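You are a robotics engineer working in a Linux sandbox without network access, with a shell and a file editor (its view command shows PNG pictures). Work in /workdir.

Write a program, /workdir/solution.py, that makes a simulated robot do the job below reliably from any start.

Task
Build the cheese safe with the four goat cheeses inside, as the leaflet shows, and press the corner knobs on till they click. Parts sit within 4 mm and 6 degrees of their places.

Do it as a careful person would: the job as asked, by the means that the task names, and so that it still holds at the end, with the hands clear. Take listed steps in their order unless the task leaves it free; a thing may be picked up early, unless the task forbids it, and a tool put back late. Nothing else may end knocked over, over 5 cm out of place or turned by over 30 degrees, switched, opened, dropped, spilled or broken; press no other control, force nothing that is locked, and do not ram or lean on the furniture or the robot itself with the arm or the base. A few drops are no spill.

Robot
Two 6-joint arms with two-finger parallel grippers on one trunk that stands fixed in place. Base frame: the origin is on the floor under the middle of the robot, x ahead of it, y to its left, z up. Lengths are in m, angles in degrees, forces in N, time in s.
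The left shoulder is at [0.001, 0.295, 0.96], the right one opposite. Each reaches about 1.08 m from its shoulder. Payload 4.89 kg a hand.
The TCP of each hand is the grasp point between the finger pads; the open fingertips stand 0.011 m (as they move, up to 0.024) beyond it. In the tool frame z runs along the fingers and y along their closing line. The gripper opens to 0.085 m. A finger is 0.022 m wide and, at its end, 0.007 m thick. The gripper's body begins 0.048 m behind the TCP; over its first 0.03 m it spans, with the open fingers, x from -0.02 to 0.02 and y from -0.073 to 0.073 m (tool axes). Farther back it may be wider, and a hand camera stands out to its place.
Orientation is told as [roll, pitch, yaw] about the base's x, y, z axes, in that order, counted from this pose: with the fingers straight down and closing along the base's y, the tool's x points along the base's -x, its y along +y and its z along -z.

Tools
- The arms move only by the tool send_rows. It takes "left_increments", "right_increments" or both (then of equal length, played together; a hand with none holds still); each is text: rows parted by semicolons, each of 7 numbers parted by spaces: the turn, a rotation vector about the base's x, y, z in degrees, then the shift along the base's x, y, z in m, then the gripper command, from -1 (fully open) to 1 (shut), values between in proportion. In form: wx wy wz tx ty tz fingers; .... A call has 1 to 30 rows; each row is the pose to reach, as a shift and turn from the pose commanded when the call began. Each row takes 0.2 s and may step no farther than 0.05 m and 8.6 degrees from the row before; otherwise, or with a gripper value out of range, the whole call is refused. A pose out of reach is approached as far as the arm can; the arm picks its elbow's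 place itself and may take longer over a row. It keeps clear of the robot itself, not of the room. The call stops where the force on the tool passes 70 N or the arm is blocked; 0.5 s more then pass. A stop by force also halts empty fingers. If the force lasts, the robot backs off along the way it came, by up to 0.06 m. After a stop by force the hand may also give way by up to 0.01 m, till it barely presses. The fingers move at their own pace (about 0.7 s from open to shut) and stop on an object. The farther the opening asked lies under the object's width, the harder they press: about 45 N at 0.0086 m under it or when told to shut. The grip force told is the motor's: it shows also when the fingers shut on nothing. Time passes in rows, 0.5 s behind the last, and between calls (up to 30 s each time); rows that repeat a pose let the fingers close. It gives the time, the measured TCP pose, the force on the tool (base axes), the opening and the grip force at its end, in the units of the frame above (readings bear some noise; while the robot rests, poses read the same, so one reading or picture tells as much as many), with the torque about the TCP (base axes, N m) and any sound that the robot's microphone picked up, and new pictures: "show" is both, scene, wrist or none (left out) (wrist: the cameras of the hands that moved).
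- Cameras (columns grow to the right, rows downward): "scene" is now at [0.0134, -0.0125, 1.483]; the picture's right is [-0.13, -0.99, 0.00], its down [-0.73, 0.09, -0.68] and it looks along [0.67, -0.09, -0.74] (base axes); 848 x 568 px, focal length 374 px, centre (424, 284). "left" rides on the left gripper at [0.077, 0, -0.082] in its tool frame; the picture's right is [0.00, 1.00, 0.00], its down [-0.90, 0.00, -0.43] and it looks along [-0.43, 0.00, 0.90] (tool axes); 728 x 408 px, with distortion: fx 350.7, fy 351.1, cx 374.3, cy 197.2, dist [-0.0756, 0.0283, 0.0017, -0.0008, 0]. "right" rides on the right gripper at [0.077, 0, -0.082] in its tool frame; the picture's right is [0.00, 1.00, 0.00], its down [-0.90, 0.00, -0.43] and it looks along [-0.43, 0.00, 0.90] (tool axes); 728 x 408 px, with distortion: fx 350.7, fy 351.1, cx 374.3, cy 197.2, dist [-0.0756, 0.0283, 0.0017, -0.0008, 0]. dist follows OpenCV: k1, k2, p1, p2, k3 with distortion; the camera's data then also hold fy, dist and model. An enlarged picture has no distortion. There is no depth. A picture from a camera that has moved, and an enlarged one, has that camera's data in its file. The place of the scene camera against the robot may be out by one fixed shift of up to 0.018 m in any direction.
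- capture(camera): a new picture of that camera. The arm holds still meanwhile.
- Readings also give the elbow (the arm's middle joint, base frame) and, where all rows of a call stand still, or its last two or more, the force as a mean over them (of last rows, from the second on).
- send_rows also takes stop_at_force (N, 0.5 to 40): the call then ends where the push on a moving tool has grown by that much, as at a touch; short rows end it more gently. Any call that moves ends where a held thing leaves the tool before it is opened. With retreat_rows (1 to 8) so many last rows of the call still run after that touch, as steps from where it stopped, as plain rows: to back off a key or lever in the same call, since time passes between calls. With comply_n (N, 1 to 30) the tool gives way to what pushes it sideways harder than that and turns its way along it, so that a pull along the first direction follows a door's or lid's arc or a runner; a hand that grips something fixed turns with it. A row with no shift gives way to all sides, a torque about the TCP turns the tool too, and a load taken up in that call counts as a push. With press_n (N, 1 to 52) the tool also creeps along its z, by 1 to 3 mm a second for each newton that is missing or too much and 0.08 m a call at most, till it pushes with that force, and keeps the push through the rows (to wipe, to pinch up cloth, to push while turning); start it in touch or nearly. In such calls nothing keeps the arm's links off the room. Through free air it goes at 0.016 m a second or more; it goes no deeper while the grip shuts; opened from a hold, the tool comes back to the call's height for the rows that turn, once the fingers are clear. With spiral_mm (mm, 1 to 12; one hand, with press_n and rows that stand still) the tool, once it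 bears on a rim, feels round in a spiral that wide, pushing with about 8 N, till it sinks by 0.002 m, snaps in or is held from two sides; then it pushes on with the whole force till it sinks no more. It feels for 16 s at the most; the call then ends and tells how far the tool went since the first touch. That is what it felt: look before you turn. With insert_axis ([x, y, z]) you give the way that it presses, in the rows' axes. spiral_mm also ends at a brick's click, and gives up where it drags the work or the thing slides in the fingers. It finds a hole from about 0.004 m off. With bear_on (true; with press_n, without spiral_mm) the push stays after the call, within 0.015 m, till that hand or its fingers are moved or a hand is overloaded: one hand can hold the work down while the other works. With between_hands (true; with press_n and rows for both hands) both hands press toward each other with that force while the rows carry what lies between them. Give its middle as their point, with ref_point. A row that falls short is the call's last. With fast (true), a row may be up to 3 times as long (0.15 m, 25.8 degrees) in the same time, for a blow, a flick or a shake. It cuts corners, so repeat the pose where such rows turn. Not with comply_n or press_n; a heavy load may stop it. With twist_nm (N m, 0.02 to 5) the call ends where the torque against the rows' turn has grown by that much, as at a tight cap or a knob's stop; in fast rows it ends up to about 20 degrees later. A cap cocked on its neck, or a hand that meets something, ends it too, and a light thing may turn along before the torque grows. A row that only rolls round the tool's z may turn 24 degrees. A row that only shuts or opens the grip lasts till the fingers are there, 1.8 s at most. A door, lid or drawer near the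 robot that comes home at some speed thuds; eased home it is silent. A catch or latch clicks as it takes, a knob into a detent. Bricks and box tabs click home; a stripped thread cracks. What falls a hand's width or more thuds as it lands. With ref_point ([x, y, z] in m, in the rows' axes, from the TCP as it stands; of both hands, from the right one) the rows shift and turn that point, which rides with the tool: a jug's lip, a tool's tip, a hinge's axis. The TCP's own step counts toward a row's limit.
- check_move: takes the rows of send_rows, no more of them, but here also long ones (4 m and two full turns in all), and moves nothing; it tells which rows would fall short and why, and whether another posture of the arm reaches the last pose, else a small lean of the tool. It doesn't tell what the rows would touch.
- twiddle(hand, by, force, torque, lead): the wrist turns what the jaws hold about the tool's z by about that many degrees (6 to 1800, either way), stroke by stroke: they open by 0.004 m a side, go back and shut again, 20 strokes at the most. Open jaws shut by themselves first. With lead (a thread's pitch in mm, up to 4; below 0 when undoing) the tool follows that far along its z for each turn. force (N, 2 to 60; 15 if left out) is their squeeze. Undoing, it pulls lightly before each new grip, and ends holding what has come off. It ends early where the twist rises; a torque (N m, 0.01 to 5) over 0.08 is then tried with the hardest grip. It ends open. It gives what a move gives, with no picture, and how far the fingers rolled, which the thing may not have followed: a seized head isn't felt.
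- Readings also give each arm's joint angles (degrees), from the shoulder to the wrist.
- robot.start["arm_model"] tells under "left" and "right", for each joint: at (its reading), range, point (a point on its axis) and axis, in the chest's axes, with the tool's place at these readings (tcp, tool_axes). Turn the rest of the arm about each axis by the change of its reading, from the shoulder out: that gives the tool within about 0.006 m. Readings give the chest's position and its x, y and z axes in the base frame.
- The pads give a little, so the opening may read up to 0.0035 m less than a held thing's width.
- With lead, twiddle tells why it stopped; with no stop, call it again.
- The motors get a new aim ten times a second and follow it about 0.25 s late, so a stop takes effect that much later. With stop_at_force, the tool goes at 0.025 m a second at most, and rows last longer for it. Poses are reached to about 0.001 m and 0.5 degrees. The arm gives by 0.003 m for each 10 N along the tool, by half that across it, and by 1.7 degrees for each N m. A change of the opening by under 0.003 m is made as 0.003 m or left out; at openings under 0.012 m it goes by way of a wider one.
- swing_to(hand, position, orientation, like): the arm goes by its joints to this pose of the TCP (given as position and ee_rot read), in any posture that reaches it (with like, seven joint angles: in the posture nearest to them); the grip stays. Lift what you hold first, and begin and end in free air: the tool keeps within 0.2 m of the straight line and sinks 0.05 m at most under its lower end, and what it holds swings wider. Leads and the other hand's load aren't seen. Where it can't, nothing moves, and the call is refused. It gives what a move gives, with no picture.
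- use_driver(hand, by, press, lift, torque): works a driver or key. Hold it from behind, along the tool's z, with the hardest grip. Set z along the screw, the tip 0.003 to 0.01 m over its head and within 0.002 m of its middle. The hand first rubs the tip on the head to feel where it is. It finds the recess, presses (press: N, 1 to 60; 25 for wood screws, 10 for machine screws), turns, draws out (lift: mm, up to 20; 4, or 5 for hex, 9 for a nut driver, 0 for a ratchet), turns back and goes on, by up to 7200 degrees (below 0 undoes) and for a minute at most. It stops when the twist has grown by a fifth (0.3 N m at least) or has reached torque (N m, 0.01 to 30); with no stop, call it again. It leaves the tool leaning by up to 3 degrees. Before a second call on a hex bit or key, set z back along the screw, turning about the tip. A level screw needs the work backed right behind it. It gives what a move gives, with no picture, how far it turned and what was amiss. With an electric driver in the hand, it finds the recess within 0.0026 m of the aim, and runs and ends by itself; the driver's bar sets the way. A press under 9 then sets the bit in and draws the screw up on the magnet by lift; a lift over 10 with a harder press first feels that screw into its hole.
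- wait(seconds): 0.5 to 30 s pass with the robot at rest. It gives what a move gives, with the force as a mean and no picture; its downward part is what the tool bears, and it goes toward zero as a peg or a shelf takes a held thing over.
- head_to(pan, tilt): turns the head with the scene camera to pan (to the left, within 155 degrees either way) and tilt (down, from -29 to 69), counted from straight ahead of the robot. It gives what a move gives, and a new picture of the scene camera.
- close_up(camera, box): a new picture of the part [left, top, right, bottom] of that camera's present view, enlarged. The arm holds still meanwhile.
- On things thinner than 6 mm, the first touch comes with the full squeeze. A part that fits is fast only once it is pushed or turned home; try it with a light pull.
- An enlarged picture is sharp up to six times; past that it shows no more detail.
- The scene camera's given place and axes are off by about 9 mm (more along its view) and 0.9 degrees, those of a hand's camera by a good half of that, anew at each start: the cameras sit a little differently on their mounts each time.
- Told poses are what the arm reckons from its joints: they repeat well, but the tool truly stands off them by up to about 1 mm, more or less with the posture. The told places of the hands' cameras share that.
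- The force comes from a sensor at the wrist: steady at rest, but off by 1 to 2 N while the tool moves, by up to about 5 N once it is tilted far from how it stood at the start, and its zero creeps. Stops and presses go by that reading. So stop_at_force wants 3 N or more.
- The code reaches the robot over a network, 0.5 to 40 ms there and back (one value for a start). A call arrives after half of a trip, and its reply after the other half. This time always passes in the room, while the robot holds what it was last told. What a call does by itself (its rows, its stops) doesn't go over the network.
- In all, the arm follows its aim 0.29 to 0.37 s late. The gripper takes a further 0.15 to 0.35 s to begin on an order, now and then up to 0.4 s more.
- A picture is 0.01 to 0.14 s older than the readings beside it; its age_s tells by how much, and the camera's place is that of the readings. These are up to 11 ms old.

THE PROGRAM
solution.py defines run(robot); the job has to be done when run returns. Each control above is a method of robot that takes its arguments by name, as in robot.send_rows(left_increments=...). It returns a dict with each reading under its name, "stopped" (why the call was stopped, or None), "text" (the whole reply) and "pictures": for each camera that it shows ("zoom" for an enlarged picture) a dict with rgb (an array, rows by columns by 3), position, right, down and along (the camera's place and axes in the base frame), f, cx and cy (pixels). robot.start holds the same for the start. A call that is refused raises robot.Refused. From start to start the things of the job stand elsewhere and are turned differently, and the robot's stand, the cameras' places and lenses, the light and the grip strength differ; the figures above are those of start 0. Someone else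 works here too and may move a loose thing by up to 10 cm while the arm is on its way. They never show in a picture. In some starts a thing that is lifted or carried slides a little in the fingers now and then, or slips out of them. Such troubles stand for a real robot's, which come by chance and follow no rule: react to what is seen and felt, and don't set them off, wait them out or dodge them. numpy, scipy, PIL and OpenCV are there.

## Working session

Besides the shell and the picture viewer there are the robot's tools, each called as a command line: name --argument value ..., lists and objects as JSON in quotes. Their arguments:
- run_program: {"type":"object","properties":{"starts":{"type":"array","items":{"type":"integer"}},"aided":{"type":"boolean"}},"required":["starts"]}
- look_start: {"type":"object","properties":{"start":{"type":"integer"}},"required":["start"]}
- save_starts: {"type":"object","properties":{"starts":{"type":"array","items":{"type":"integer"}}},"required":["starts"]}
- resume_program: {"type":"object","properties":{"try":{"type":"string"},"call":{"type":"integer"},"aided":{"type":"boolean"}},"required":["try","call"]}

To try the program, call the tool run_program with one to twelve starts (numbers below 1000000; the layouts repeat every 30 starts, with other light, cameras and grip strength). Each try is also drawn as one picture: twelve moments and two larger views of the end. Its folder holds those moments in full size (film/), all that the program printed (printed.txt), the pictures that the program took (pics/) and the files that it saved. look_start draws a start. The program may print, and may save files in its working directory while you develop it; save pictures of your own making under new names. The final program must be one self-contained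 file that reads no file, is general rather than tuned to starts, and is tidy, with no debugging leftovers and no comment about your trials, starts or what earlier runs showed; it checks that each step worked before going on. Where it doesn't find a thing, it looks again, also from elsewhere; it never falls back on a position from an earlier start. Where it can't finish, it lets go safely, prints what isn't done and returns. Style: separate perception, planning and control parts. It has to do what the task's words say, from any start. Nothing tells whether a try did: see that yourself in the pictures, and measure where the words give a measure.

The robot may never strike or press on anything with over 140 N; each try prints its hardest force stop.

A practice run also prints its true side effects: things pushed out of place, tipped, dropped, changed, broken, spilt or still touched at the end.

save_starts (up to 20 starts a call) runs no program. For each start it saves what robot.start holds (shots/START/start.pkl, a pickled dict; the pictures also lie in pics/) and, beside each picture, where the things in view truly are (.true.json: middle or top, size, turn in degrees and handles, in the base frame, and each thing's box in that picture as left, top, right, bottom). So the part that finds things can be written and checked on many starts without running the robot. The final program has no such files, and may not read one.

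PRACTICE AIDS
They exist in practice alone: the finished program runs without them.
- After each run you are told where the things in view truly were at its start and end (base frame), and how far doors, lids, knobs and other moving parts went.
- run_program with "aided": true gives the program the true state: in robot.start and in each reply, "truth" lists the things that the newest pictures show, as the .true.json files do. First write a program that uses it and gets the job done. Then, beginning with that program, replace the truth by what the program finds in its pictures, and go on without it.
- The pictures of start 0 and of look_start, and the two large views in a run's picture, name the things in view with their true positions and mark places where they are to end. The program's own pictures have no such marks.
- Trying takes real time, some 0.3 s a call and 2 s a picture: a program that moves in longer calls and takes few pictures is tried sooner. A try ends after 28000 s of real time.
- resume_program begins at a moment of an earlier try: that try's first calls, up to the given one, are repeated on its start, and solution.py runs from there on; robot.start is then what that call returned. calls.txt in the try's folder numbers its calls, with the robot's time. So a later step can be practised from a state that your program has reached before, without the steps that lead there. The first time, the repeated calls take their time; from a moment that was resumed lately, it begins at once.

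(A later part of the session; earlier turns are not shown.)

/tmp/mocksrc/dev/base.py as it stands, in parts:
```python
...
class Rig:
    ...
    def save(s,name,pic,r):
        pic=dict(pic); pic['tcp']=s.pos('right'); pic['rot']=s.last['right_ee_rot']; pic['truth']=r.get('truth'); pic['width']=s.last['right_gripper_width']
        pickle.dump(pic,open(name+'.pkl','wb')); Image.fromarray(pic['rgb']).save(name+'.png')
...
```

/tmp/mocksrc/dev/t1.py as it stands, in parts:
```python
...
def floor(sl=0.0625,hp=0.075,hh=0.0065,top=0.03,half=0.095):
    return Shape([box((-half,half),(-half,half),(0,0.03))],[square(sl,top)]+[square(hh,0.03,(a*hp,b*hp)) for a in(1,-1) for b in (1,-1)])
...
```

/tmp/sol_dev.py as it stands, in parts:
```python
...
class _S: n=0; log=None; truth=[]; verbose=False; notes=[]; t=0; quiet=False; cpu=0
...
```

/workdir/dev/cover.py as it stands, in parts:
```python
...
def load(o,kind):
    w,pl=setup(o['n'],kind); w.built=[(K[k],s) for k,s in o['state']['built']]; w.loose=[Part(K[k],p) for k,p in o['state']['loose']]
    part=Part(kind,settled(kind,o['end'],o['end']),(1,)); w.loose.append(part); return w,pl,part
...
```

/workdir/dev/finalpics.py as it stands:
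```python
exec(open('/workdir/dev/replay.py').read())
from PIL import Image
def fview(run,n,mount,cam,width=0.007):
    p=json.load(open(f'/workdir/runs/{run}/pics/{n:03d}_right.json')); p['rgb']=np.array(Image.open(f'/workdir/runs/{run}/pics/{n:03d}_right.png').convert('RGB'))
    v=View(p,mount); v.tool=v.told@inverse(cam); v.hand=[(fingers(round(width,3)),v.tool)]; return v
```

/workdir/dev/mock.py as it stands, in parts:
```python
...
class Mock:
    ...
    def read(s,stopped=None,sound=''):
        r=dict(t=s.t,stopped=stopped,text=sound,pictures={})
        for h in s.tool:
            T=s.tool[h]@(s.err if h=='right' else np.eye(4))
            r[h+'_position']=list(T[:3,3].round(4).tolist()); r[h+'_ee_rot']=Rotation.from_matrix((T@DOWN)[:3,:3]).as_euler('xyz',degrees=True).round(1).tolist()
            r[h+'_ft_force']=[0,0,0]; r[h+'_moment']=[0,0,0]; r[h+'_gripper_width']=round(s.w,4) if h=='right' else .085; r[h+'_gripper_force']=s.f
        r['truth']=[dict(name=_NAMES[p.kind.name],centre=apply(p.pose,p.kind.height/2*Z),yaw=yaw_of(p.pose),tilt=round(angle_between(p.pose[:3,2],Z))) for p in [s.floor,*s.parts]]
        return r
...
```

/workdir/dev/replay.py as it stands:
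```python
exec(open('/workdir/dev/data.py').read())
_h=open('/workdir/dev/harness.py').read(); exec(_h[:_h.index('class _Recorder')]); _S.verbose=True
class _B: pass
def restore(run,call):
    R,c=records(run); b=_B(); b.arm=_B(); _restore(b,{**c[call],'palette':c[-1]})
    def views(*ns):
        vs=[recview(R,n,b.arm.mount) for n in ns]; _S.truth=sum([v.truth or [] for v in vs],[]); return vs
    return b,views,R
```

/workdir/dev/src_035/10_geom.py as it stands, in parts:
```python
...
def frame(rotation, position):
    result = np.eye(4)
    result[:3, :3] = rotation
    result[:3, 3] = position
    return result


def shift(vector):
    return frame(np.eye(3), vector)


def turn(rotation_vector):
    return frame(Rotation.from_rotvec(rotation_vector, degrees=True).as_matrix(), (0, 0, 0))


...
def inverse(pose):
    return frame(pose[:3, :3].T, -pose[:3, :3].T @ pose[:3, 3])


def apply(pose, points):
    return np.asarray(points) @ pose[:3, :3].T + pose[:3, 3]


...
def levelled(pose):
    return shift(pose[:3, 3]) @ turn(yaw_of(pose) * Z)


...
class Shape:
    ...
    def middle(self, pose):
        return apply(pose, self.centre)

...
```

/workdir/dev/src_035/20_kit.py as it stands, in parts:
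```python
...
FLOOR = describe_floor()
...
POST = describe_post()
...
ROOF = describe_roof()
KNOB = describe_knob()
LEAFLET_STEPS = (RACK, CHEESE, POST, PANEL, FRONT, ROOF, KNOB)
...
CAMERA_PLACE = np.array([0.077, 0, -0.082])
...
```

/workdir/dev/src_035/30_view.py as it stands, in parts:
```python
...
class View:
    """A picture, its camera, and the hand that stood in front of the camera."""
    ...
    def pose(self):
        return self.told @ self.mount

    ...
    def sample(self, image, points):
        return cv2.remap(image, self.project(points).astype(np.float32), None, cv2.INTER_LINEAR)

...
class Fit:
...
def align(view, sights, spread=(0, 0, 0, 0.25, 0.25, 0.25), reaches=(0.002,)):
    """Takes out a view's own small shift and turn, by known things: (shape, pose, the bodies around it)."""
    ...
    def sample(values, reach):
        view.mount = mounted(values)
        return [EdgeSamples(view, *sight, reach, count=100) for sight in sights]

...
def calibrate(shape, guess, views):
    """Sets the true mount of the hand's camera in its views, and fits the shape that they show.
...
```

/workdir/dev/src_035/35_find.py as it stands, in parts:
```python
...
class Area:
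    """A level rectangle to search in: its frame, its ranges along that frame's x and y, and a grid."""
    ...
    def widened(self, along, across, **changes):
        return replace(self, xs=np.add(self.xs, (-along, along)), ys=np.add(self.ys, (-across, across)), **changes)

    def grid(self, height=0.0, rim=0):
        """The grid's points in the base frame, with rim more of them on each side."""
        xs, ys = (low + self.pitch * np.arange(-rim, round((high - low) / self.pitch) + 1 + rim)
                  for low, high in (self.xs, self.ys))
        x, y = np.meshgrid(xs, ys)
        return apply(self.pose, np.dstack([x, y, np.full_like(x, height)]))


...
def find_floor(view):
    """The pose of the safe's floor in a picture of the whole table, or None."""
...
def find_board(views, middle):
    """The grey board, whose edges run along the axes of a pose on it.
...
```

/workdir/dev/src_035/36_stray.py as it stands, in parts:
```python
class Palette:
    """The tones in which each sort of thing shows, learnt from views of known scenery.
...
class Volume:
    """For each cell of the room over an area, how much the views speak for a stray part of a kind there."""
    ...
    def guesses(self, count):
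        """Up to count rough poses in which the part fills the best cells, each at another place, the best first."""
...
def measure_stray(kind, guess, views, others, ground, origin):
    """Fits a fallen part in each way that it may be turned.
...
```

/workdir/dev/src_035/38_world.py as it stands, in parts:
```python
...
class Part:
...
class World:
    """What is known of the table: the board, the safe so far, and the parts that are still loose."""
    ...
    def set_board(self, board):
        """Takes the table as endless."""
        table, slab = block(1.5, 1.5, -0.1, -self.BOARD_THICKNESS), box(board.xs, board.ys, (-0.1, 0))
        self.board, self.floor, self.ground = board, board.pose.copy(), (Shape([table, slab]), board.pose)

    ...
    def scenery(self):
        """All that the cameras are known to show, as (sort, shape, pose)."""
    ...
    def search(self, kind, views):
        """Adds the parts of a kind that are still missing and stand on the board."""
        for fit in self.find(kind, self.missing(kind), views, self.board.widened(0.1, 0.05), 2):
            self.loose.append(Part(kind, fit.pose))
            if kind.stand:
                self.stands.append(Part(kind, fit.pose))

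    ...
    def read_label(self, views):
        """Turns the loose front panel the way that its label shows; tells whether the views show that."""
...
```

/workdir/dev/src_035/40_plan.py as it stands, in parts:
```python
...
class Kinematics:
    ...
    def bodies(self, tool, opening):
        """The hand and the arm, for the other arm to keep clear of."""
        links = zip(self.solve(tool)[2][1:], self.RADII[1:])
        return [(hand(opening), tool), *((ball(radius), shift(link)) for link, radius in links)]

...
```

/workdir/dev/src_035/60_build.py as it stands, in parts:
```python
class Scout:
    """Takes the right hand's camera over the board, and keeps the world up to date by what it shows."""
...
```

```bash
cd /workdir; export OMP_NUM_THREADS=1 OPENBLAS_NUM_THREADS=1; cat dev/lib.py | head -60; python - <<'E'
import json
print(json.load(open('/workdir/runs/035_start433/pics/231_right.json')).keys())
E
cat > dev/k433.py <<'E'
exec(open('/workdir/dev/finalpics.py').read())
import time
RUN='035_start433'
def pic(n,cam='right'):
    p=json.load(open(f'/workdir/runs/{RUN}/pics/{n:03d}_{cam}.json')); p['rgb']=np.array(Image.open(f'/workdir/runs/{RUN}/pics/{n:03d}_{cam}.png').convert('RGB')); return p
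CAM=frame(np.column_stack([(0,1,0),(-0.90,0,-0.43),(-0.43,0,0.90)]),CAMERA_PLACE)
CAM=shift(CAMERA_PLACE)@turn(-25.4*Y)@turn(90*Z)
def V(n,mount=np.eye(4),w=0.085): return fview(RUN,n,mount,CAM,w)
def surveyed():
    head=View(pic(2,'scene')); rough=find_board([head],find_floor(head))
    world=World(rough); views=[V(n) for n in (4,7,9,11,14,16,18)]
    for v in views:
        f=find_floor(v)
        if f is not None:
            fit=calibrate(FLOOR.shape,f,views)
            if fit.convincing: break
    world.set_board(find_board(views,levelled(fit.pose)))
    mount=views[0].mount
    for kind in Scout.SEARCH_ORDER:
        if kind in (ROOF,POST): world.align(views)
        world.search(kind,views)
    world.read_label(views); world.palette=Palette(views,world.scenery())
    return world,mount
E
python - <<'E'
exec(open('/workdir/dev/k433.py').read())
_S.verbose=False
t=time.time(); w,m=surveyed(); print(time.time()-t, w.board.xs,w.board.ys,w.board.pose[:3,3],len(w.loose))
st=dict(board=(w.board.pose,w.board.xs,w.board.ys),mount=m,loose=[(p.kind.name,p.pose) for p in w.loose],stands=[(p.kind.name,p.pose) for p in w.stands],chances={getattr(k,'name',k):v for k,v in w.palette.chances.items()})
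pickle.dump(st,open('/workdir/dev/w433.pkl','wb'))
for p in w.loose: print(p.kind.name,apply(inverse(w.board.pose),p.middle).round(3))
E
```

```text
import glob as _g
exec(''.join(open(f).read() for f in sorted(_g.glob('/workdir/src/*.py'))+['/workdir/dev/tools.py']))
import json
NAMES={'rack':'drying rack','cheese':'goat cheese','post':'grooved post','gauze panel':'gauze panel','front panel':'front panel','roof':'safe roof','knob':'corner knob','floor':'cheese safe floor'}
def tpose(t): return shift([*t['centre'][:2],0.742])@turn(t['yaw']*Z)
LAYOUT={RACK:[(-.3,.105,0)],CHEESE:[(u,-.105,0) for u in(.15,.23,.31,.39)],POST:[(u,v,0) for u in(.145,.2) for v in(-.035,.025)],PANEL:[(u,-.061,90) for u in(-.418,-.362,-.306)],FRONT:[(-.25,-.061,90)],ROOF:[(.34,.05,0)],KNOB:[(u,v,0) for u in(-.14,-.195) for v in(-.107,-.047)]}
def true_world(F):
    w=World(Area(F,(-.55,.55),(-.146,.184)))
    for k,L in LAYOUT.items():
        for u,v,a in L:
            p=F@shift([u,v,0])@turn(a*Z); w.loose.append(Part(k,p))
            if k.stand: w.stands.append(Part(k,p))
    return w
dict_keys(['position', 'right', 'down', 'along', 'f', 'cx', 'cy', 'fy', 'dist', 'model', 'age_s'])
13.84569787979126 (np.float64(-0.43800000000000017), np.float64(0.44199999999999995)) (np.float64(-0.1439999999999999), np.float64(0.184)) [ 0.8153 -0.2788  0.7417] 18
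roof [0.34 0.05 0.02]
rack [-0.3    0.105  0.038]
cheese [ 0.311 -0.105  0.011]
cheese [ 0.23  -0.105  0.011]
cheese [ 0.391 -0.105  0.011]
cheese [ 0.15  -0.105  0.011]
front panel [-0.245 -0.062  0.059]
gauze panel [-0.306 -0.062  0.059]
gauze panel [-0.362 -0.062  0.059]
gauze panel [-0.418 -0.062  0.059]
post [0.145 0.025 0.079]
post [ 0.2   -0.034  0.079]
post [ 0.145 -0.035  0.079]
post [0.2   0.026 0.079]
knob [-0.141 -0.108  0.012]
knob [-0.14  -0.048  0.012]
knob [-0.195 -0.048  0.012]
knob [-0.195 -0.108  0.012]
```

```bash
cd /workdir; export OMP_NUM_THREADS=1 OPENBLAS_NUM_THREADS=1
cat >> dev/k433.py <<'E'
def world433():
    st=pickle.load(open('/workdir/dev/w433.pkl','rb')); K={k.name:k for k in (FLOOR,*LEAFLET_STEPS)}
    w=World(Area(*st['board'])); w.stands=[Part(K[n],p) for n,p in st['stands']]
    w.palette=Palette.__new__(Palette); w.palette.chances={K.get(k,k):v for k,v in st['chances'].items()}
    w.built=[(k,s) for k in LEAFLET_STEPS[:-1] for s in range(len(k.slots))]+[(KNOB,2)]
    knobs=[Part(KNOB,p) for n,p in st['loose'] if n=='knob']
    w.loose=[p for p in knobs if apply(inverse(w.board.pose),p.middle)[0]<-0.17]
    w.last_seen=w.floor@shift((-0.075,0.075,0))
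    return w,st['mount']
E
python - <<'E'
exec(open('/workdir/dev/k433.py').read())
_S.verbose=False
w,m=world433()
vs=[V(n,m) for n in (231,233,235)]; w.align(vs)
B=inverse(w.board.pose)
for label,area in (('old',w.board.widened(0.16,0.07,pitch=0.004)),('wide',replace(w.board.widened(0.16,0.07,pitch=0.004),ys=(-0.21,0.40)))):
    t=time.time(); vol=Volume(KNOB,vs,w.scenery(),w.palette,area,(-0.014,0.22)); t1=time.time()-t
    gs=vol.guesses(8); print(label,t1,time.time()-t)
    for g in gs:
        f=measure_stray(KNOB,g,vs,w.bodies(),w.ground,w.last_seen)
        print(apply(B,KNOB.shape.middle(g)).round(3),apply(B,KNOB.shape.middle(f.pose)).round(3),round(f.quality,2),round(f.length))
f=measure_stray(KNOB,w.board.pose@shift((-0.2,0.25,-0.012)),vs,w.bodies(),w.ground,w.last_seen); print(apply(B,KNOB.shape.middle(f.pose)),f.quality)
E
sed -n 1,200p src/40_plan.py
```

```text
old 0.928760290145874 1.6074104309082031
[-0.045  0.25   0.038] [-0.046  0.249  0.012] 0.6 126
[-0.546  0.246  0.1  ] [-0.547  0.245  0.1  ] 0.65 51
[-0.467  0.247  0.101] [-0.47   0.247  0.105] 0.7 69
[-0.207  0.247  0.003] [-0.209  0.249  0.001] 0.81 162
wide 0.7723140716552734 1.3729238510131836
[-0.041  0.261  0.025] [-0.04   0.263  0.027] 0.59 132
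[-0.214  0.257 -0.007] [-0.212  0.256 -0.004] 0.8 207
[-0.2089  0.2495  0.0009] 0.7592592592592593
# ======================================================================================
# Planning
# ======================================================================================

ROW_SHIFT, ROW_TURN = 0.045, 8.2
HOVER = 0.012


def backed_off(tool, length):
    return tool @ shift(-length * Z)


def stand_off(kind):
    """How far behind its grasp the hand stops to look at a part."""
    return kind.height - kind.hold.height + kind.hold.depth + 0.035


def approach(kind, grip, slant):
    """The tool's poses on its way to a grip: where it looks at the part, comes round it, and closes on it."""
    entry = backed_off(grip, 0.016) @ slant
    return backed_off(entry, stand_off(kind) - 0.016), entry, grip @ slant


def lean_of(tool):
    return tilt_of(tool @ DOWN)


def entry_height(kind):
    """How far above its place a part is brought through the open air."""
    return HOVER + (PIN_TOP - FLOOR_TOP if kind in (PANEL, FRONT) else kind.travel)


def leaning(spin, lean):
    """The tool turned about the upright, with its fingers leaning away from the camera's side."""
    return turn(spin * Z) @ turn(-lean * Y) @ DOWN


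@functools.lru_cache(maxsize=None)
def grips(kind):
    """The tool's poses in the part's frame, by spin and lean, and the leans."""
    hold = kind.hold
    leans = np.arange(hold.leans[0], hold.leans[1] + 1, 5)
    drops = hold.depth * np.cos(np.radians(leans)) + FINGER_HALF_WIDTH * np.abs(np.sin(np.radians(leans)))
    heights = np.maximum(hold.height, hold.lowest + drops)
    return np.array([[backed_off(raised(leaning(spin, lean), height), fingertip(hold.width) - hold.depth)
                      for lean, height in zip(leans, heights)]
                     for spin in np.arange(0, 360, hold.step)]), leans


def blind_grips(kind):
    """For each grip, whether the part hides the safe: the roof does, unless the hand leans far or faces a corner."""
    spins = np.arange(0, 360, kind.hold.step)
    return np.outer(np.abs(spins % 90 - 45) > 15, grips(kind)[1] > -45) & (kind is ROOF)


@functools.lru_cache(maxsize=None)
def ball(radius):
    return Shape([turned_solid((0.45 * radius, -radius), (1.08 * radius, -0.4 * radius),
                               (1.08 * radius, 0.4 * radius), (0.45 * radius, radius), sides=8)])


class Kinematics:
    """The arm's joints for poses of the tool, in the posture that it starts in."""

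    # The links from the hand to the shoulder: by how many balls each is taken, and their radius.
    LINKS = ((3, 0.05), (3, 0.05), (3, 0.05), (6, 0.055), (3, 0.08), (5, 0.1))
    RADII = np.repeat([radius for _, radius in LINKS], [count for count, _ in LINKS])

    def __init__(self, start, side):
        model = start["arm_model"][side]
        points = np.array(model["point"]) + start["chest position"]
        sideways = np.array(model["axis"][1])
        tcp = np.array(model["tcp"]) + start["chest position"]
        forward = np.array(model["tool_axes"][2])
        self.shoulder = np.array([*points[0, :2], points[1, 2]])
        self.upper_offset, self.offset = (points[[1, 5]] - self.shoulder) @ sideways
        self.upper, self.lower = np.linalg.norm(np.cross(points[[3, 4]] - points[[1, 3]], sideways), axis=1)
        self.tool = (tcp - points[5]) @ forward
        self.wrist = np.linalg.norm(tcp - self.tool * forward - points[5])
        self.pitch_range = np.array(model["range"][4]) + (5, -5)
        self.roll_limit = model["range"][6][1] - 5

    def solve(self, tools):
        """For each pose: the reach to spare, the tool's spin with its turns counted, and points in the arm."""
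        axes = tools[..., :3, :3]
        centre = tools[..., :3, 3] - self.tool * axes[..., 2]
        x, y, _ = np.moveaxis(centre - self.shoulder, -1, 0)
        heading = np.arctan2(y, x) - np.arcsin(np.clip(self.offset / np.hypot(x, y), -1, 1))
        sideways = np.stack([-np.sin(heading), np.cos(heading), 0 * heading], axis=-1)
        ahead = unit(np.cross(axes[..., 2], sideways))
        bend = centre - self.wrist * ahead
        wrist = bend - self.offset * sideways
        reach, outward = np.linalg.norm(wrist - self.shoulder, axis=-1), unit(wrist - self.shoulder)
        along = np.minimum((self.upper ** 2 - self.lower ** 2 + reach ** 2) / (2 * reach), self.upper)[..., None]
        elbow = self.shoulder + along * outward + np.sqrt(self.upper ** 2 - along ** 2) * np.cross(outward, sideways)
        forearm = wrist - elbow
        pitch = 90 + np.degrees(np.arctan2(dot(ahead, np.cross(forearm, sideways)), dot(ahead, forearm)))
        roll = np.degrees(np.arctan2(dot(axes[..., 1], ahead), -dot(axes[..., 0], ahead)))
        inward = np.sign(self.offset) * dot(axes[..., 2], sideways)
        free = ((self.pitch_range[0] < pitch) & (pitch < self.pitch_range[1]) & (np.abs(roll) < self.roll_limit)
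                & (-0.78 < inward) & (inward < 0.92))
        from_trunk = np.min([reach - 0.25, np.hypot(x, y) - 0.22, np.hypot(bend[..., 0], bend[..., 1]) - 0.18], axis=0)
        spare = np.minimum(self.upper + self.lower - reach, from_trunk)
        joints = [centre + 0.07 * axes[..., 2], centre, bend, wrist, elbow,
                  *(point + self.upper_offset * sideways for point in (elbow, self.shoulder))]
        links = [a + (b - a) * step / count
                 for a, b, (count, _) in zip(joints, joints[1:], self.LINKS) for step in range(count)]
        return np.where(free, spare, -1), np.degrees(heading) - roll, np.stack(links, axis=-2)

    def bodies(self, tool, opening):
        """The hand and the arm, for the other arm to keep clear of."""
        links = zip(self.solve(tool)[2][1:], self.RADII[1:])
        return [(hand(opening), tool), *((ball(radius), shift(link)) for link, radius in links)]

    def coordinates(self, tool):
        """Position, lean (a level rotation vector) and spin; straight lines in these suit the wrist."""
        upward = -tool[:3, 2]
        lean = unit(np.cross(Z, upward)) * angle_between(Z, upward)
        spin = yaw_of(turn(-lean) @ tool @ DOWN)
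        spin += 360 * np.round((self.solve(tool)[1] - spin) / 360)
        return np.array([*tool[:3, 3], *lean[:2], spin])

    @staticmethod
    def poses(coordinates):
        poses = np.tile(np.eye(4), (len(coordinates), 1, 1))
        poses[:, :3, :3] = (Rotation.from_rotvec(coordinates[:, 3:] * (1, 1, 0), degrees=True)
                            * Rotation.from_rotvec(coordinates[:, 3:] * Z, degrees=True)).as_matrix()
        poses[:, :3, 3] = coordinates[:, :3]
        return poses @ DOWN


class Obstacles:
    """Bodies to keep clear of, with their faces in the base frame."""

    def __init__(self, bodies):
        self.solids = []
        for shape, pose in bodies:
            for solid in shape.solids:
                normals = solid.planes[:, :3] @ pose[:3, :3].T
                corners = apply(pose, solid.corners)
                self.solids.append((normals, solid.planes[:, 3] - normals @ pose[:3, 3],
                                    corners.min(axis=0), corners.max(axis=0)))

    def gaps(self, points, far):
        """How far each point is from the nearest body, up to far."""
        flat = points.reshape(-1, 3)
        gaps = np.full(len(flat), far)
        columns = flat.T.copy()
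        for normals, offsets, low, high in self.solids:
            near = np.flatnonzero(columns[2] < high[2] + far)
            for axis in (0, 1):
                values = columns[axis, near]
                near = near[(values > low[axis] - far) & (values < high[axis] + far)]
            gaps[near] = np.minimum(gaps[near], (flat[near] @ normals.T + offsets).max(axis=1))
        return gaps.reshape(points.shape[:-1])


@dataclass
class Job:
    """One part to be put into one slot or, where it has none, to be set upright."""

    part: Part
    grip: np.ndarray  # the tool in the part's frame
    slot: int = None
    seat: np.ndarray = field(default_factory=lambda: np.eye(4))  # how the part is to end, in the floor's frame
    slant: np.ndarray = field(default_factory=lambda: np.eye(4))  # how the tool is off the grip until it closes
    shown: list = field(default_factory=list)  # the poses in which the other hand has held the part out

    @property
    def kind(self):
        return self.part.kind

    @property
    def opening(self):
        return self.kind.catch.opening if self.slot is None else self.kind.hold.opening

    def approach(self):
        return approach(self.kind, self.part.pose @ self.grip, self.slant)

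    def skin(self):
        """Points on the shut hand and the part in it, in the tool's frame."""
        return np.vstack([hand(self.kind.hold.width).skin, apply(inverse(self.grip), self.kind.body.skin)])

    def hover(self, floor):
        """The tool's pose from which the camera sees both the part and its place."""
        above = raised(floor @ self.seat @ self.grip, entry_height(self.kind))
        return shift(-self.kind.aside * unit(above[:3, 0] * (X + Y))) @ above


@dataclass
class Route:
    line: np.ndarray  # its corners, in the coordinates of Kinematics
    rows: list        # the tool's poses
    cost: float


class Planner:
    """Chooses grasps, viewpoints and routes that the arm reaches without touching anything."""

    SPARE_REACH = 0.006
```

```bash
cd /workdir; export OMP_NUM_THREADS=1 OPENBLAS_NUM_THREADS=1; nproc
cat > dev/leaf.py <<'E'
exec(open('/workdir/dev/k433.py').read())
import sys,glob
_S.verbose=False
def one(s):
    global RUN
    RUN=s
    ns=[int(os.path.basename(f)[:3]) for f in sorted(glob.glob(f'/workdir/runs/{RUN}/pics/*right.png'))][1:8]
    head=View(pic(2,'scene')); rough=find_board([head],find_floor(head))
    views=[V(n) for n in ns]
    for v in views:
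        f=find_floor(v)
        if f is not None:
            fit=calibrate(FLOOR.shape,f,views)
            if fit.convincing: break
    b=find_board(views,levelled(fit.pose))
    return s,ns,views[0].mount,(b.pose,b.xs,b.ys),rough.pose
if __name__=='__main__':
    import multiprocessing as mp
    runs=[f'035_start{i}' for i in range(430,442)]+[f'027_start{i}' for i in range(418,430)]
    with mp.Pool(4) as p: out=p.map(one,runs)
    pickle.dump(out,open('/workdir/dev/leaf.pkl','wb'))
E
time python dev/leaf.py; python - <<'E'
exec(open('/workdir/dev/k433.py').read())
from PIL import ImageDraw
out=pickle.load(open('/workdir/dev/leaf.pkl','rb'))
W=Image.new('RGB',(4*480,6*200))
for k,(s,ns,m,b,r) in enumerate(out):
    RUN=s; B=Area(*b); vs=[V(n,m) for n in ns]
    g=Area(B.pose,(-0.6,0.5975),(0.1,0.5975),0.0025).grid(-0.012)
    ims=[v.sample(v.rgb,g) for v in vs]; ms=[v.sample(v.uncovered,g) for v in vs]
    im=(sum(i*k_[...,None] for i,k_ in zip(ims,ms))/(sum(ms)[...,None]+1e-6))[::-1]
    I=Image.fromarray(im.astype(np.uint8)); d=ImageDraw.Draw(I); d.text((2,2),s[-3:],fill=(0,255,255))
    for v in (0.2,0.3,0.4,0.5): d.line([(0,(0.6-v)/0.0025),(10,(0.6-v)/0.0025)],fill=(255,0,255)); d.line([(235,(0.6-v)/0.0025),(245,(0.6-v)/0.0025)],fill=(255,0,255))
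    W.paste(I,(k%4*480,k//4*200))
W.save('view/leaf.png')
E
```

```text
1
real	0m26.905s
user	0m52.108s
sys	0m0.605s
```

View /workdir/view/leaf.png

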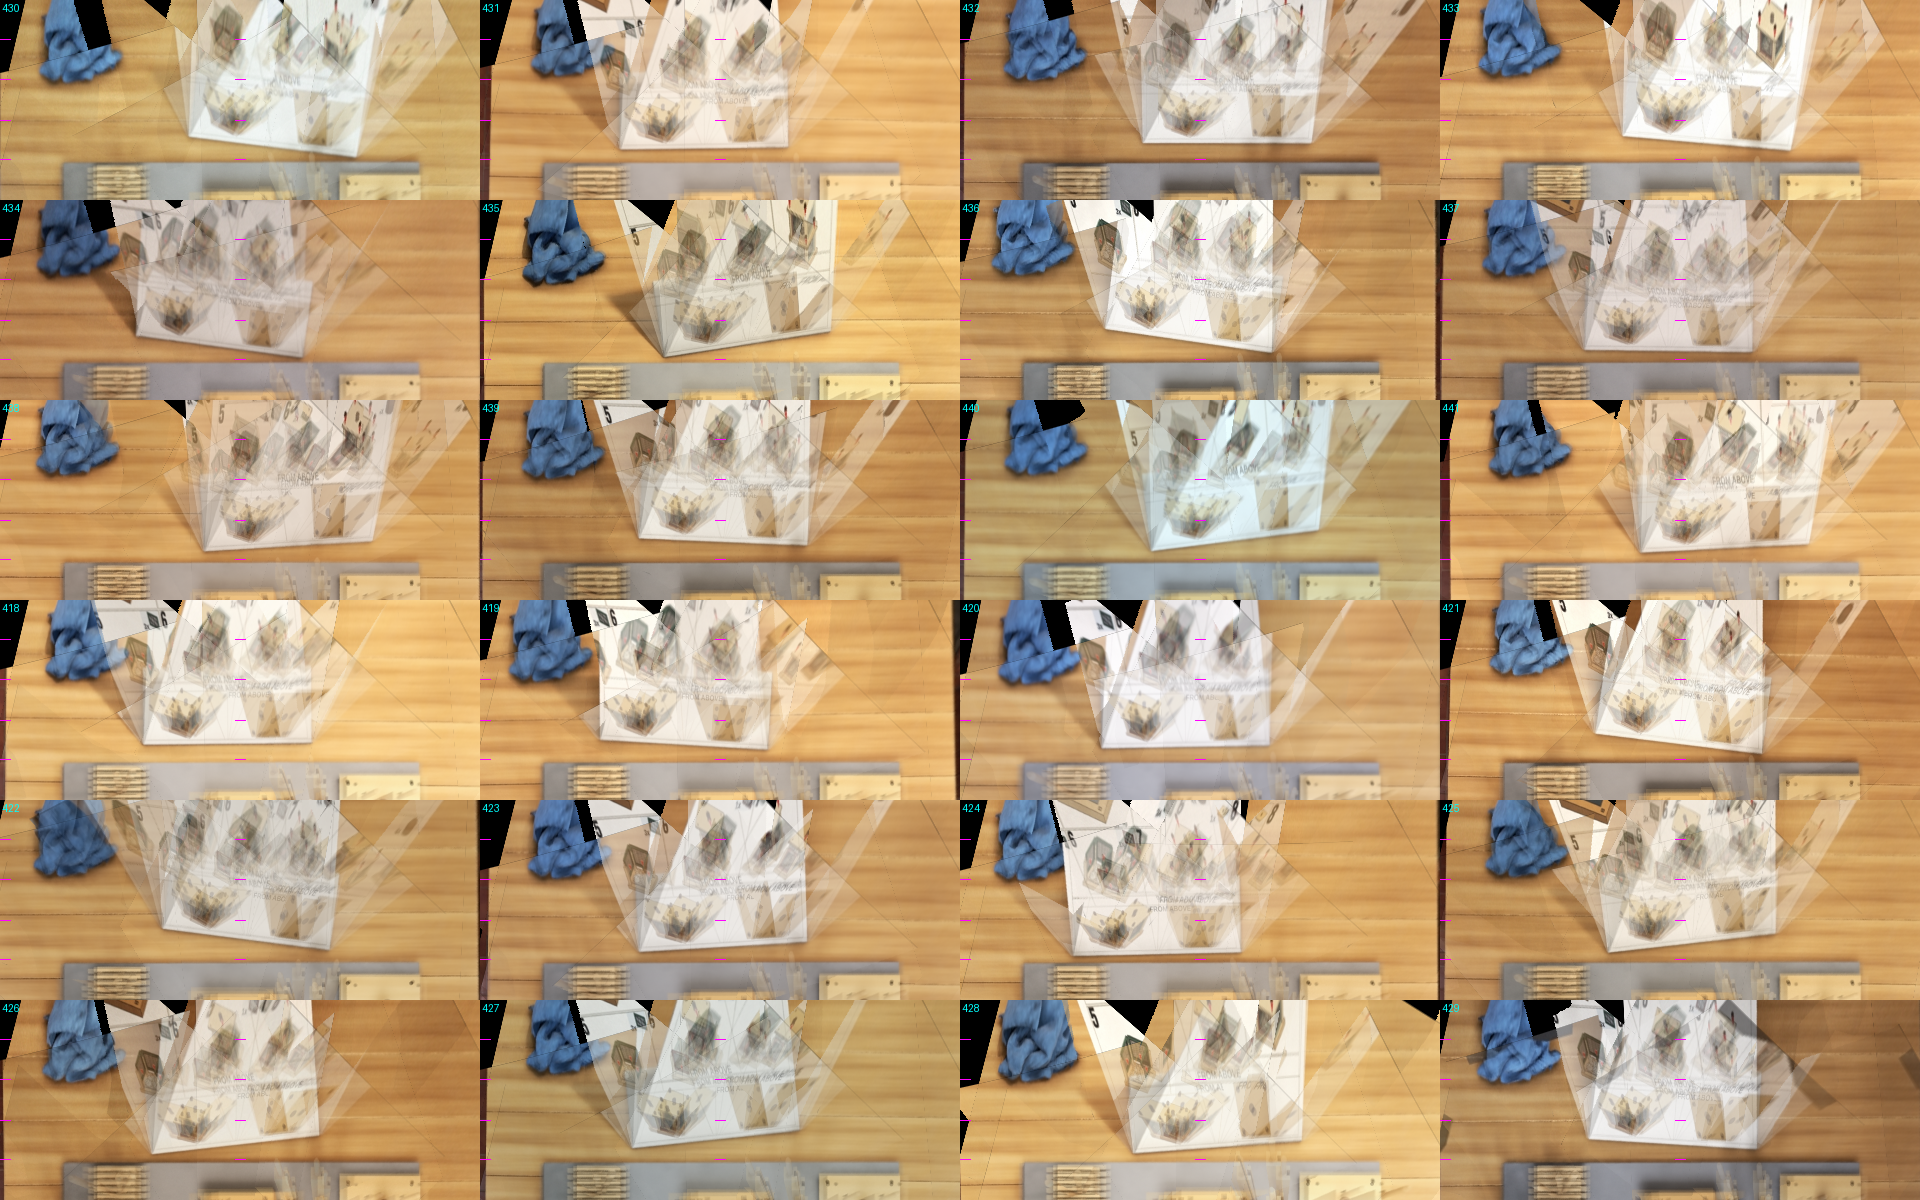

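```bash
cd /workdir; sed -n 200,424p src/40_plan.py
```

```text
    SPARE_REACH = 0.006
    IMPOSSIBLE = 1e4

    def __init__(self, kinematics, world):
        self.kinematics = kinematics
        self.world = world
        self.misses = []  # the tool's poses in which the fingers failed to take a part

    def obstacles(self, held=None, extra=()):
        """What stands in the way of the empty hand, or of the hand with that part."""
        world = self.world
        others = [(stand.kind.stand, stand.pose) for stand in world.stands] if held else world.helper
        return Obstacles([world.ground, world.leaflet, *world.bodies(held), *others, *extra])

    def lift(self, part, pose):
        """How far the part has to be raised from a pose to get clear of all around it."""
        rises = np.arange(0, 0.2, 0.002)
        points = apply(pose, part.kind.body.skin) + (rises[:, None, None] - 0.004) * Z
        return rises[np.argmax(self.obstacles(part).gaps(points, 0.01).min(axis=1) > 0.0075)]

    def lowest(self, job, tool):
        """The pose straight below this one down to which the arm stays clear, whatever the fingers may meet."""
        tools = np.array([raised(tool, -drop) for drop in np.arange(0, 0.5, 0.005)])
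        return tools[np.argmin(self.clearance(tools, -0.1 * Z[None], self.obstacles(job.part)) > 0.01)]

    def clearance(self, tools, skin, obstacles, far=0.025, least_spare=SPARE_REACH):
        """The least gap of the skin (points in the tool's frame) and the arm; -1 where out of reach."""
        spare, _, links = self.kinematics.solve(tools)
        reached = spare > least_spare
        radii = self.kinematics.RADII
        gaps = np.full(spare.shape, -1.0)
        gaps[reached] = np.minimum(obstacles.gaps(apply_each(tools[reached], skin), far).min(axis=-1),
                                   (obstacles.gaps(links[reached], far + radii.max()) - radii).min(axis=-1))
        return gaps

    def strain(self, stages, most_lean=65):
        """How bad it is for the arm to reach each tool's pose, in all of its stages."""
        spare = np.min([self.kinematics.solve(stage)[0] for stage in stages], axis=0)
        possible = (spare > self.SPARE_REACH) & (lean_of(stages[0]) < most_lean)
        return np.where(possible, 1500 * np.maximum(0.03 - spare, 0), self.IMPOSSIBLE)

    def distrust(self, tools):
        """How much each pose is like one in which a grasp has failed."""
        return sum(150 * (np.abs((tools - miss)[..., :3, :] * (1, 1, 1, 30)).max(axis=(-2, -1)) < 0.3)
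                   for miss in self.misses)

    def add_crowding(self, costs, tools, skin, obstacles, wanted, least=0.002):
        """Raises the costs of those poses that leave less room than is wanted."""
        possible = costs < self.IMPOSSIBLE
        gaps = self.clearance(tools[possible], skin, obstacles, wanted)
        costs[possible] += np.where(gaps >= least, 2000 * (wanted - gaps), self.IMPOSSIBLE)

    def grip_costs(self, kind, pose, rise, obstacles):
        """How bad each grip is for a part that stands at the pose and is lifted or lowered by rise."""
        tools = pose @ grips(kind)[0]
        stages = [tools, *(backed_off(tools, length) for length in (0.008, 0.025, stand_off(kind))),
                  raised(tools, rise)]
        costs = self.strain(stages) + self.distrust(tools) + 60 * blind_grips(kind)
        for stage, wanted in zip(stages, (0.002, 0.008, 0.008, 0.016)):
            self.add_crowding(costs, stage, hand(kind.hold.opening).skin, obstacles, wanted)
        return costs, self.kinematics.solve(tools)[1]

    def jobs(self, parts, here):
        """Ways to put one of these parts, all of one kind, into a free slot, the best first.

        Parts are shared out so that the last slot can still be filled when the others are.
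        """
        world, kind = self.world, parts[0].kind
        (tools, leans), slots = grips(kind), world.free_slots(kind)
        picks = [self.grip_costs(kind, part.pose, self.lift(part, part.pose), self.obstacles()) for part in parts]
        filled = self.obstacles(parts[0], [(kind.body, world.floor @ kind.slots[slot]) for slot in slots])
        places = [self.grip_costs(kind, world.floor @ kind.slots[slot], entry_height(kind), filled) for slot in slots]
        turns = np.arange(0, 360, kind.symmetry or kind.hold.step)
        spin_now = self.kinematics.solve(here)[1]
        totals = np.empty((len(parts), len(slots), len(turns), *tools.shape[:2]))
        for i, j, k in np.ndindex(totals.shape[:3]):
            pick_cost, pick_spin = picks[i]
            place_cost, place_spin = (np.roll(values, -round(turns[k] / kind.hold.step), axis=0)
                                      for values in places[j])
            totals[i, j, k] = (pick_cost + place_cost + np.abs(leans) + 0.3 * np.abs(place_spin - pick_spin)
                               + 0.05 * np.abs(pick_spin - spin_now))
        shared = np.full(totals.shape[:2], 500.0)
        shared[linear_sum_assignment(np.minimum(totals.min(axis=(2, 3, 4)), self.IMPOSSIBLE))] = 0
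        shared += 600 * np.array([[distance(part.pose, world.floor)] for part in parts])
        totals += shared[:, :, None, None, None]
        offered = set()
        for flat in np.argsort(totals, axis=None)[:np.sum(totals < self.IMPOSSIBLE)]:
            i, j, k, spin, lean = np.unravel_index(flat, totals.shape)
            manner = i, spin * kind.hold.step // 60
            if manner not in offered:
                offered.add(manner)
                note("job", kind.name, slots[j], turns[k], spin * kind.hold.step, leans[lean], totals.flat[flat])
                yield totals.flat[flat], Job(parts[i], tools[spin, lean], slots[j],
                                             kind.slots[slots[j]] @ turn(turns[k] * Z))

    def choose(self, parts, here):
        """The best job for one of these parts, counting the way to its slot, or None."""
        options = []
        for count, (cost, job) in enumerate(self.jobs(parts, here) if parts else ()):
            if count >= 20 or len(options) >= 3 or any(total < cost + 60 for total, _ in options):
                break
            lifted = raised(job.part.pose @ job.grip, self.lift(job.part, job.part.pose))
            route = self.carry_route(job, lifted, job.hover(self.world.floor))
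            if route:
                options.append((cost + 2 * route.cost, job))
                note("option", route.cost, len(route.rows))
        return min(options, key=lambda option: option[0])[1] if options else None

    def carry_route(self, job, start, goal, extra=()):
        return self.route(start, goal, job.skin(), self.obstacles(job.part, extra), job)

    def knob_press(self, slot):
        """The pose in which the shut fingers stand on the knob in this slot, or None."""
        seat = self.world.floor @ KNOB.slots[slot]
        tools = seat @ grips(KNOB)[0]
        tools[..., :3, 3] = apply(seat, KNOB.height * Z) - fingertip(0.0) * tools[..., :3, 2]
        costs = self.strain([tools, raised(tools, 2 * HOVER)]) + lean_of(tools)
        return tools[np.unravel_index(costs.argmin(), costs.shape)] if costs.min() < self.IMPOSSIBLE else None

    def viewpoint(self, target, heading, lean, obstacles, height):
        """A pose over the target with the camera on it, at about that heading, lean and height; or None."""
        swings, tilts, heights = np.array(list(itertools.product(
            np.arange(-180, 180, 15), np.arange(-20, 41, 10), height - np.array((0, 0.03, 0.06))))).T
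        tools = np.array([leaning(heading + swing, tilt) for swing, tilt in zip(swings, tilts)])
        cameras, sights = tools[:, :3, :3] @ CAMERA_PLACE, tools[:, :3, :3] @ turn(-17 * Y)[:3, 2]
        tools[:, :3, 3] = target - cameras + sights * ((heights + cameras[:, 2]) / sights[:, 2])[:, None]
        gaps = self.clearance(tools, hand(FULL_OPENING).skin, obstacles)
        usable = (gaps > 0.02) & (self.kinematics.solve(tools)[0] > 0.015)
        costs = 0.3 * np.abs(swings) + np.abs(tilts - lean) - 300 * heights + self.IMPOSSIBLE * ~usable
        return tools[np.argmin(costs)] if usable.any() else None

    @staticmethod
    def detours(start, goal, count):
        """Lines of six corners from start to goal: straight, over the top, and round about."""
        upward, way = np.eye(6)[2], goal - start
        lines = [[start] * 3 + [goal] * 3]
        for top in max(start[2], goal[2]) + np.arange(0, 0.25, 0.02):
            above = start + (top - start[2]) * upward, goal + (top - goal[2]) * upward
            for share in (0, 0.2, 0.4, 0.6):
                climb = above[0] + share * (above[1] - above[0])
                lines.append([start, climb + (start[2] - top) * upward, climb, above[1], goal, goal])
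        generator = np.random.default_rng(0)
        rises = generator.uniform(0, 0.16, (count, 2, 1)) * generator.integers(0, 2, (count, 2, 1))
        vias = start + np.sort(generator.uniform(-0.3, 1.3, (count, 2))).clip(0, 1)[..., None] * way
        vias[..., :2] += generator.normal(0, 0.05, (count, 1, 2)) + generator.normal(0, 0.025, (count, 2, 2))
        vias[..., 2] += 0.18 * generator.uniform(0, 1, (count, 1)) ** 2
        vias[::2, 0, 2] = start[2] + rises[::2, 0, 0]
        ends = np.array([start, goal]) + rises * upward
        return np.array(lines + [[start, first, *via, last, goal] for (first, last), via in zip(ends, vias)])

    def efforts(self, lines, job):
        """The rows that each line takes. They count more where a job's part is high up, or near the table's edge."""
        legs = np.diff(lines, axis=1)
        rows = np.ceil(np.maximum(np.linalg.norm(legs[..., :3], axis=2) / ROW_SHIFT,
                                  np.linalg.norm(legs[..., 3:], axis=2) / ROW_TURN) - 0.01)
        rows += 0.7 * (rows > 0)
        if job:
            board, poses = self.world.board, self.kinematics.poses(lines.reshape(-1, 6)) @ inverse(job.grip)
            _, across, height = apply(inverse(board.pose), poses[:, :3, 3]).reshape(len(lines), -1, 3).T
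            nearness = 1 - (across - board.ys[0]) / (0.1 + 0.4 * job.kind.height)
            risks = (15 * height + (5 + 100 * job.kind.height) * nearness.clip(0)).T
            rows *= 1 + (risks[:, 1:] + risks[:, :-1]) / 2
        return rows.sum(axis=1)

    def route(self, start, goal, skin, obstacles, job=None):
        """A quick way from start to goal with room to spare, or None."""
        kinematics = self.kinematics
        ends = kinematics.coordinates(start), kinematics.coordinates(goal)
        least_spare = min(self.SPARE_REACH, *(kinematics.solve(tool)[0] - 0.001 for tool in (start, goal)))
        end_gaps = self.clearance(np.array([start, goal]), skin, obstacles, least_spare=least_spare)

        def room(samples):
            gaps = self.clearance(kinematics.poses(samples), skin, obstacles, least_spare=least_spare)
            unavoidable = np.minimum(*(gap + 0.25 * np.linalg.norm(samples[:, :3] - end[:3], axis=1)
                                       for gap, end in zip(end_gaps, ends)))
            return np.min(gaps[gaps < unavoidable - 0.001], initial=0.025)

        def improved(best, lines):
            for effort, line in sorted(zip(self.efforts(lines, job), lines), key=lambda pair: pair[0]):
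                if best and effort > best.cost:
                    break
                rows = to_rows(line)
                steps = np.arange(0.25, len(rows) - 0.99, 0.25)
                samples = np.column_stack([np.interp(steps, np.arange(len(rows)), column) for column in rows.T])
                for stride in (7, 1):
                    least = room(samples[stride // 2::stride])
                    cost = effort + 1000 * (0.025 - least) + 8000 * max(0.015 - least, 0)
                    if least < 0.005 or best and cost > best.cost:
                        break
                else:
                    best = Route(line, list(kinematics.poses(rows[1:])), cost)
            return best

        best = improved(None, self.detours(*ends, 200)) or improved(None, self.detours(*ends, 1000))
        generator = np.random.default_rng(0)
        for _ in range(6 if best and job else 0):
            best = improved(best, variations(best.line, generator))
        return best


def variations(line, generator, count=40):
    """Lines like this one, with some of the inner corners moved a little or toward a neighbour."""
    lines = np.tile(line, (count, 1, 1))
    lines[:, 1:-1, :3] += generator.normal(0, 0.015, (count, 4, 3)) * generator.integers(0, 2, (count, 4, 1))
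    for other in lines:
        corner = generator.integers(1, 5)
        other[corner] += min(generator.uniform(0, 2), 1) * (other[corner + generator.choice((-1, 1))] - other[corner])
    return lines


def to_rows(line):
    """Cuts a line of corners into rows; the arm waits a row at each sharp corner so as not to cut it."""
    rows, previous = [line[0]], np.zeros(3)
    for start, end in zip(line, line[1:]):
        step = end - start
        size = max(np.linalg.norm(step[:3]) / ROW_SHIFT, np.linalg.norm(step[3:]) / ROW_TURN)
        if size < 0.01:
            continue
        if previous.any() and angle_between(previous, step[:3]) > 35:
            rows.append(start)
        rows += list(np.linspace(start, end, int(np.ceil(size)) + 1)[1:])
        previous = step[:3]
    return np.array(rows + [line[-1]] * (len(rows) == 1))
```

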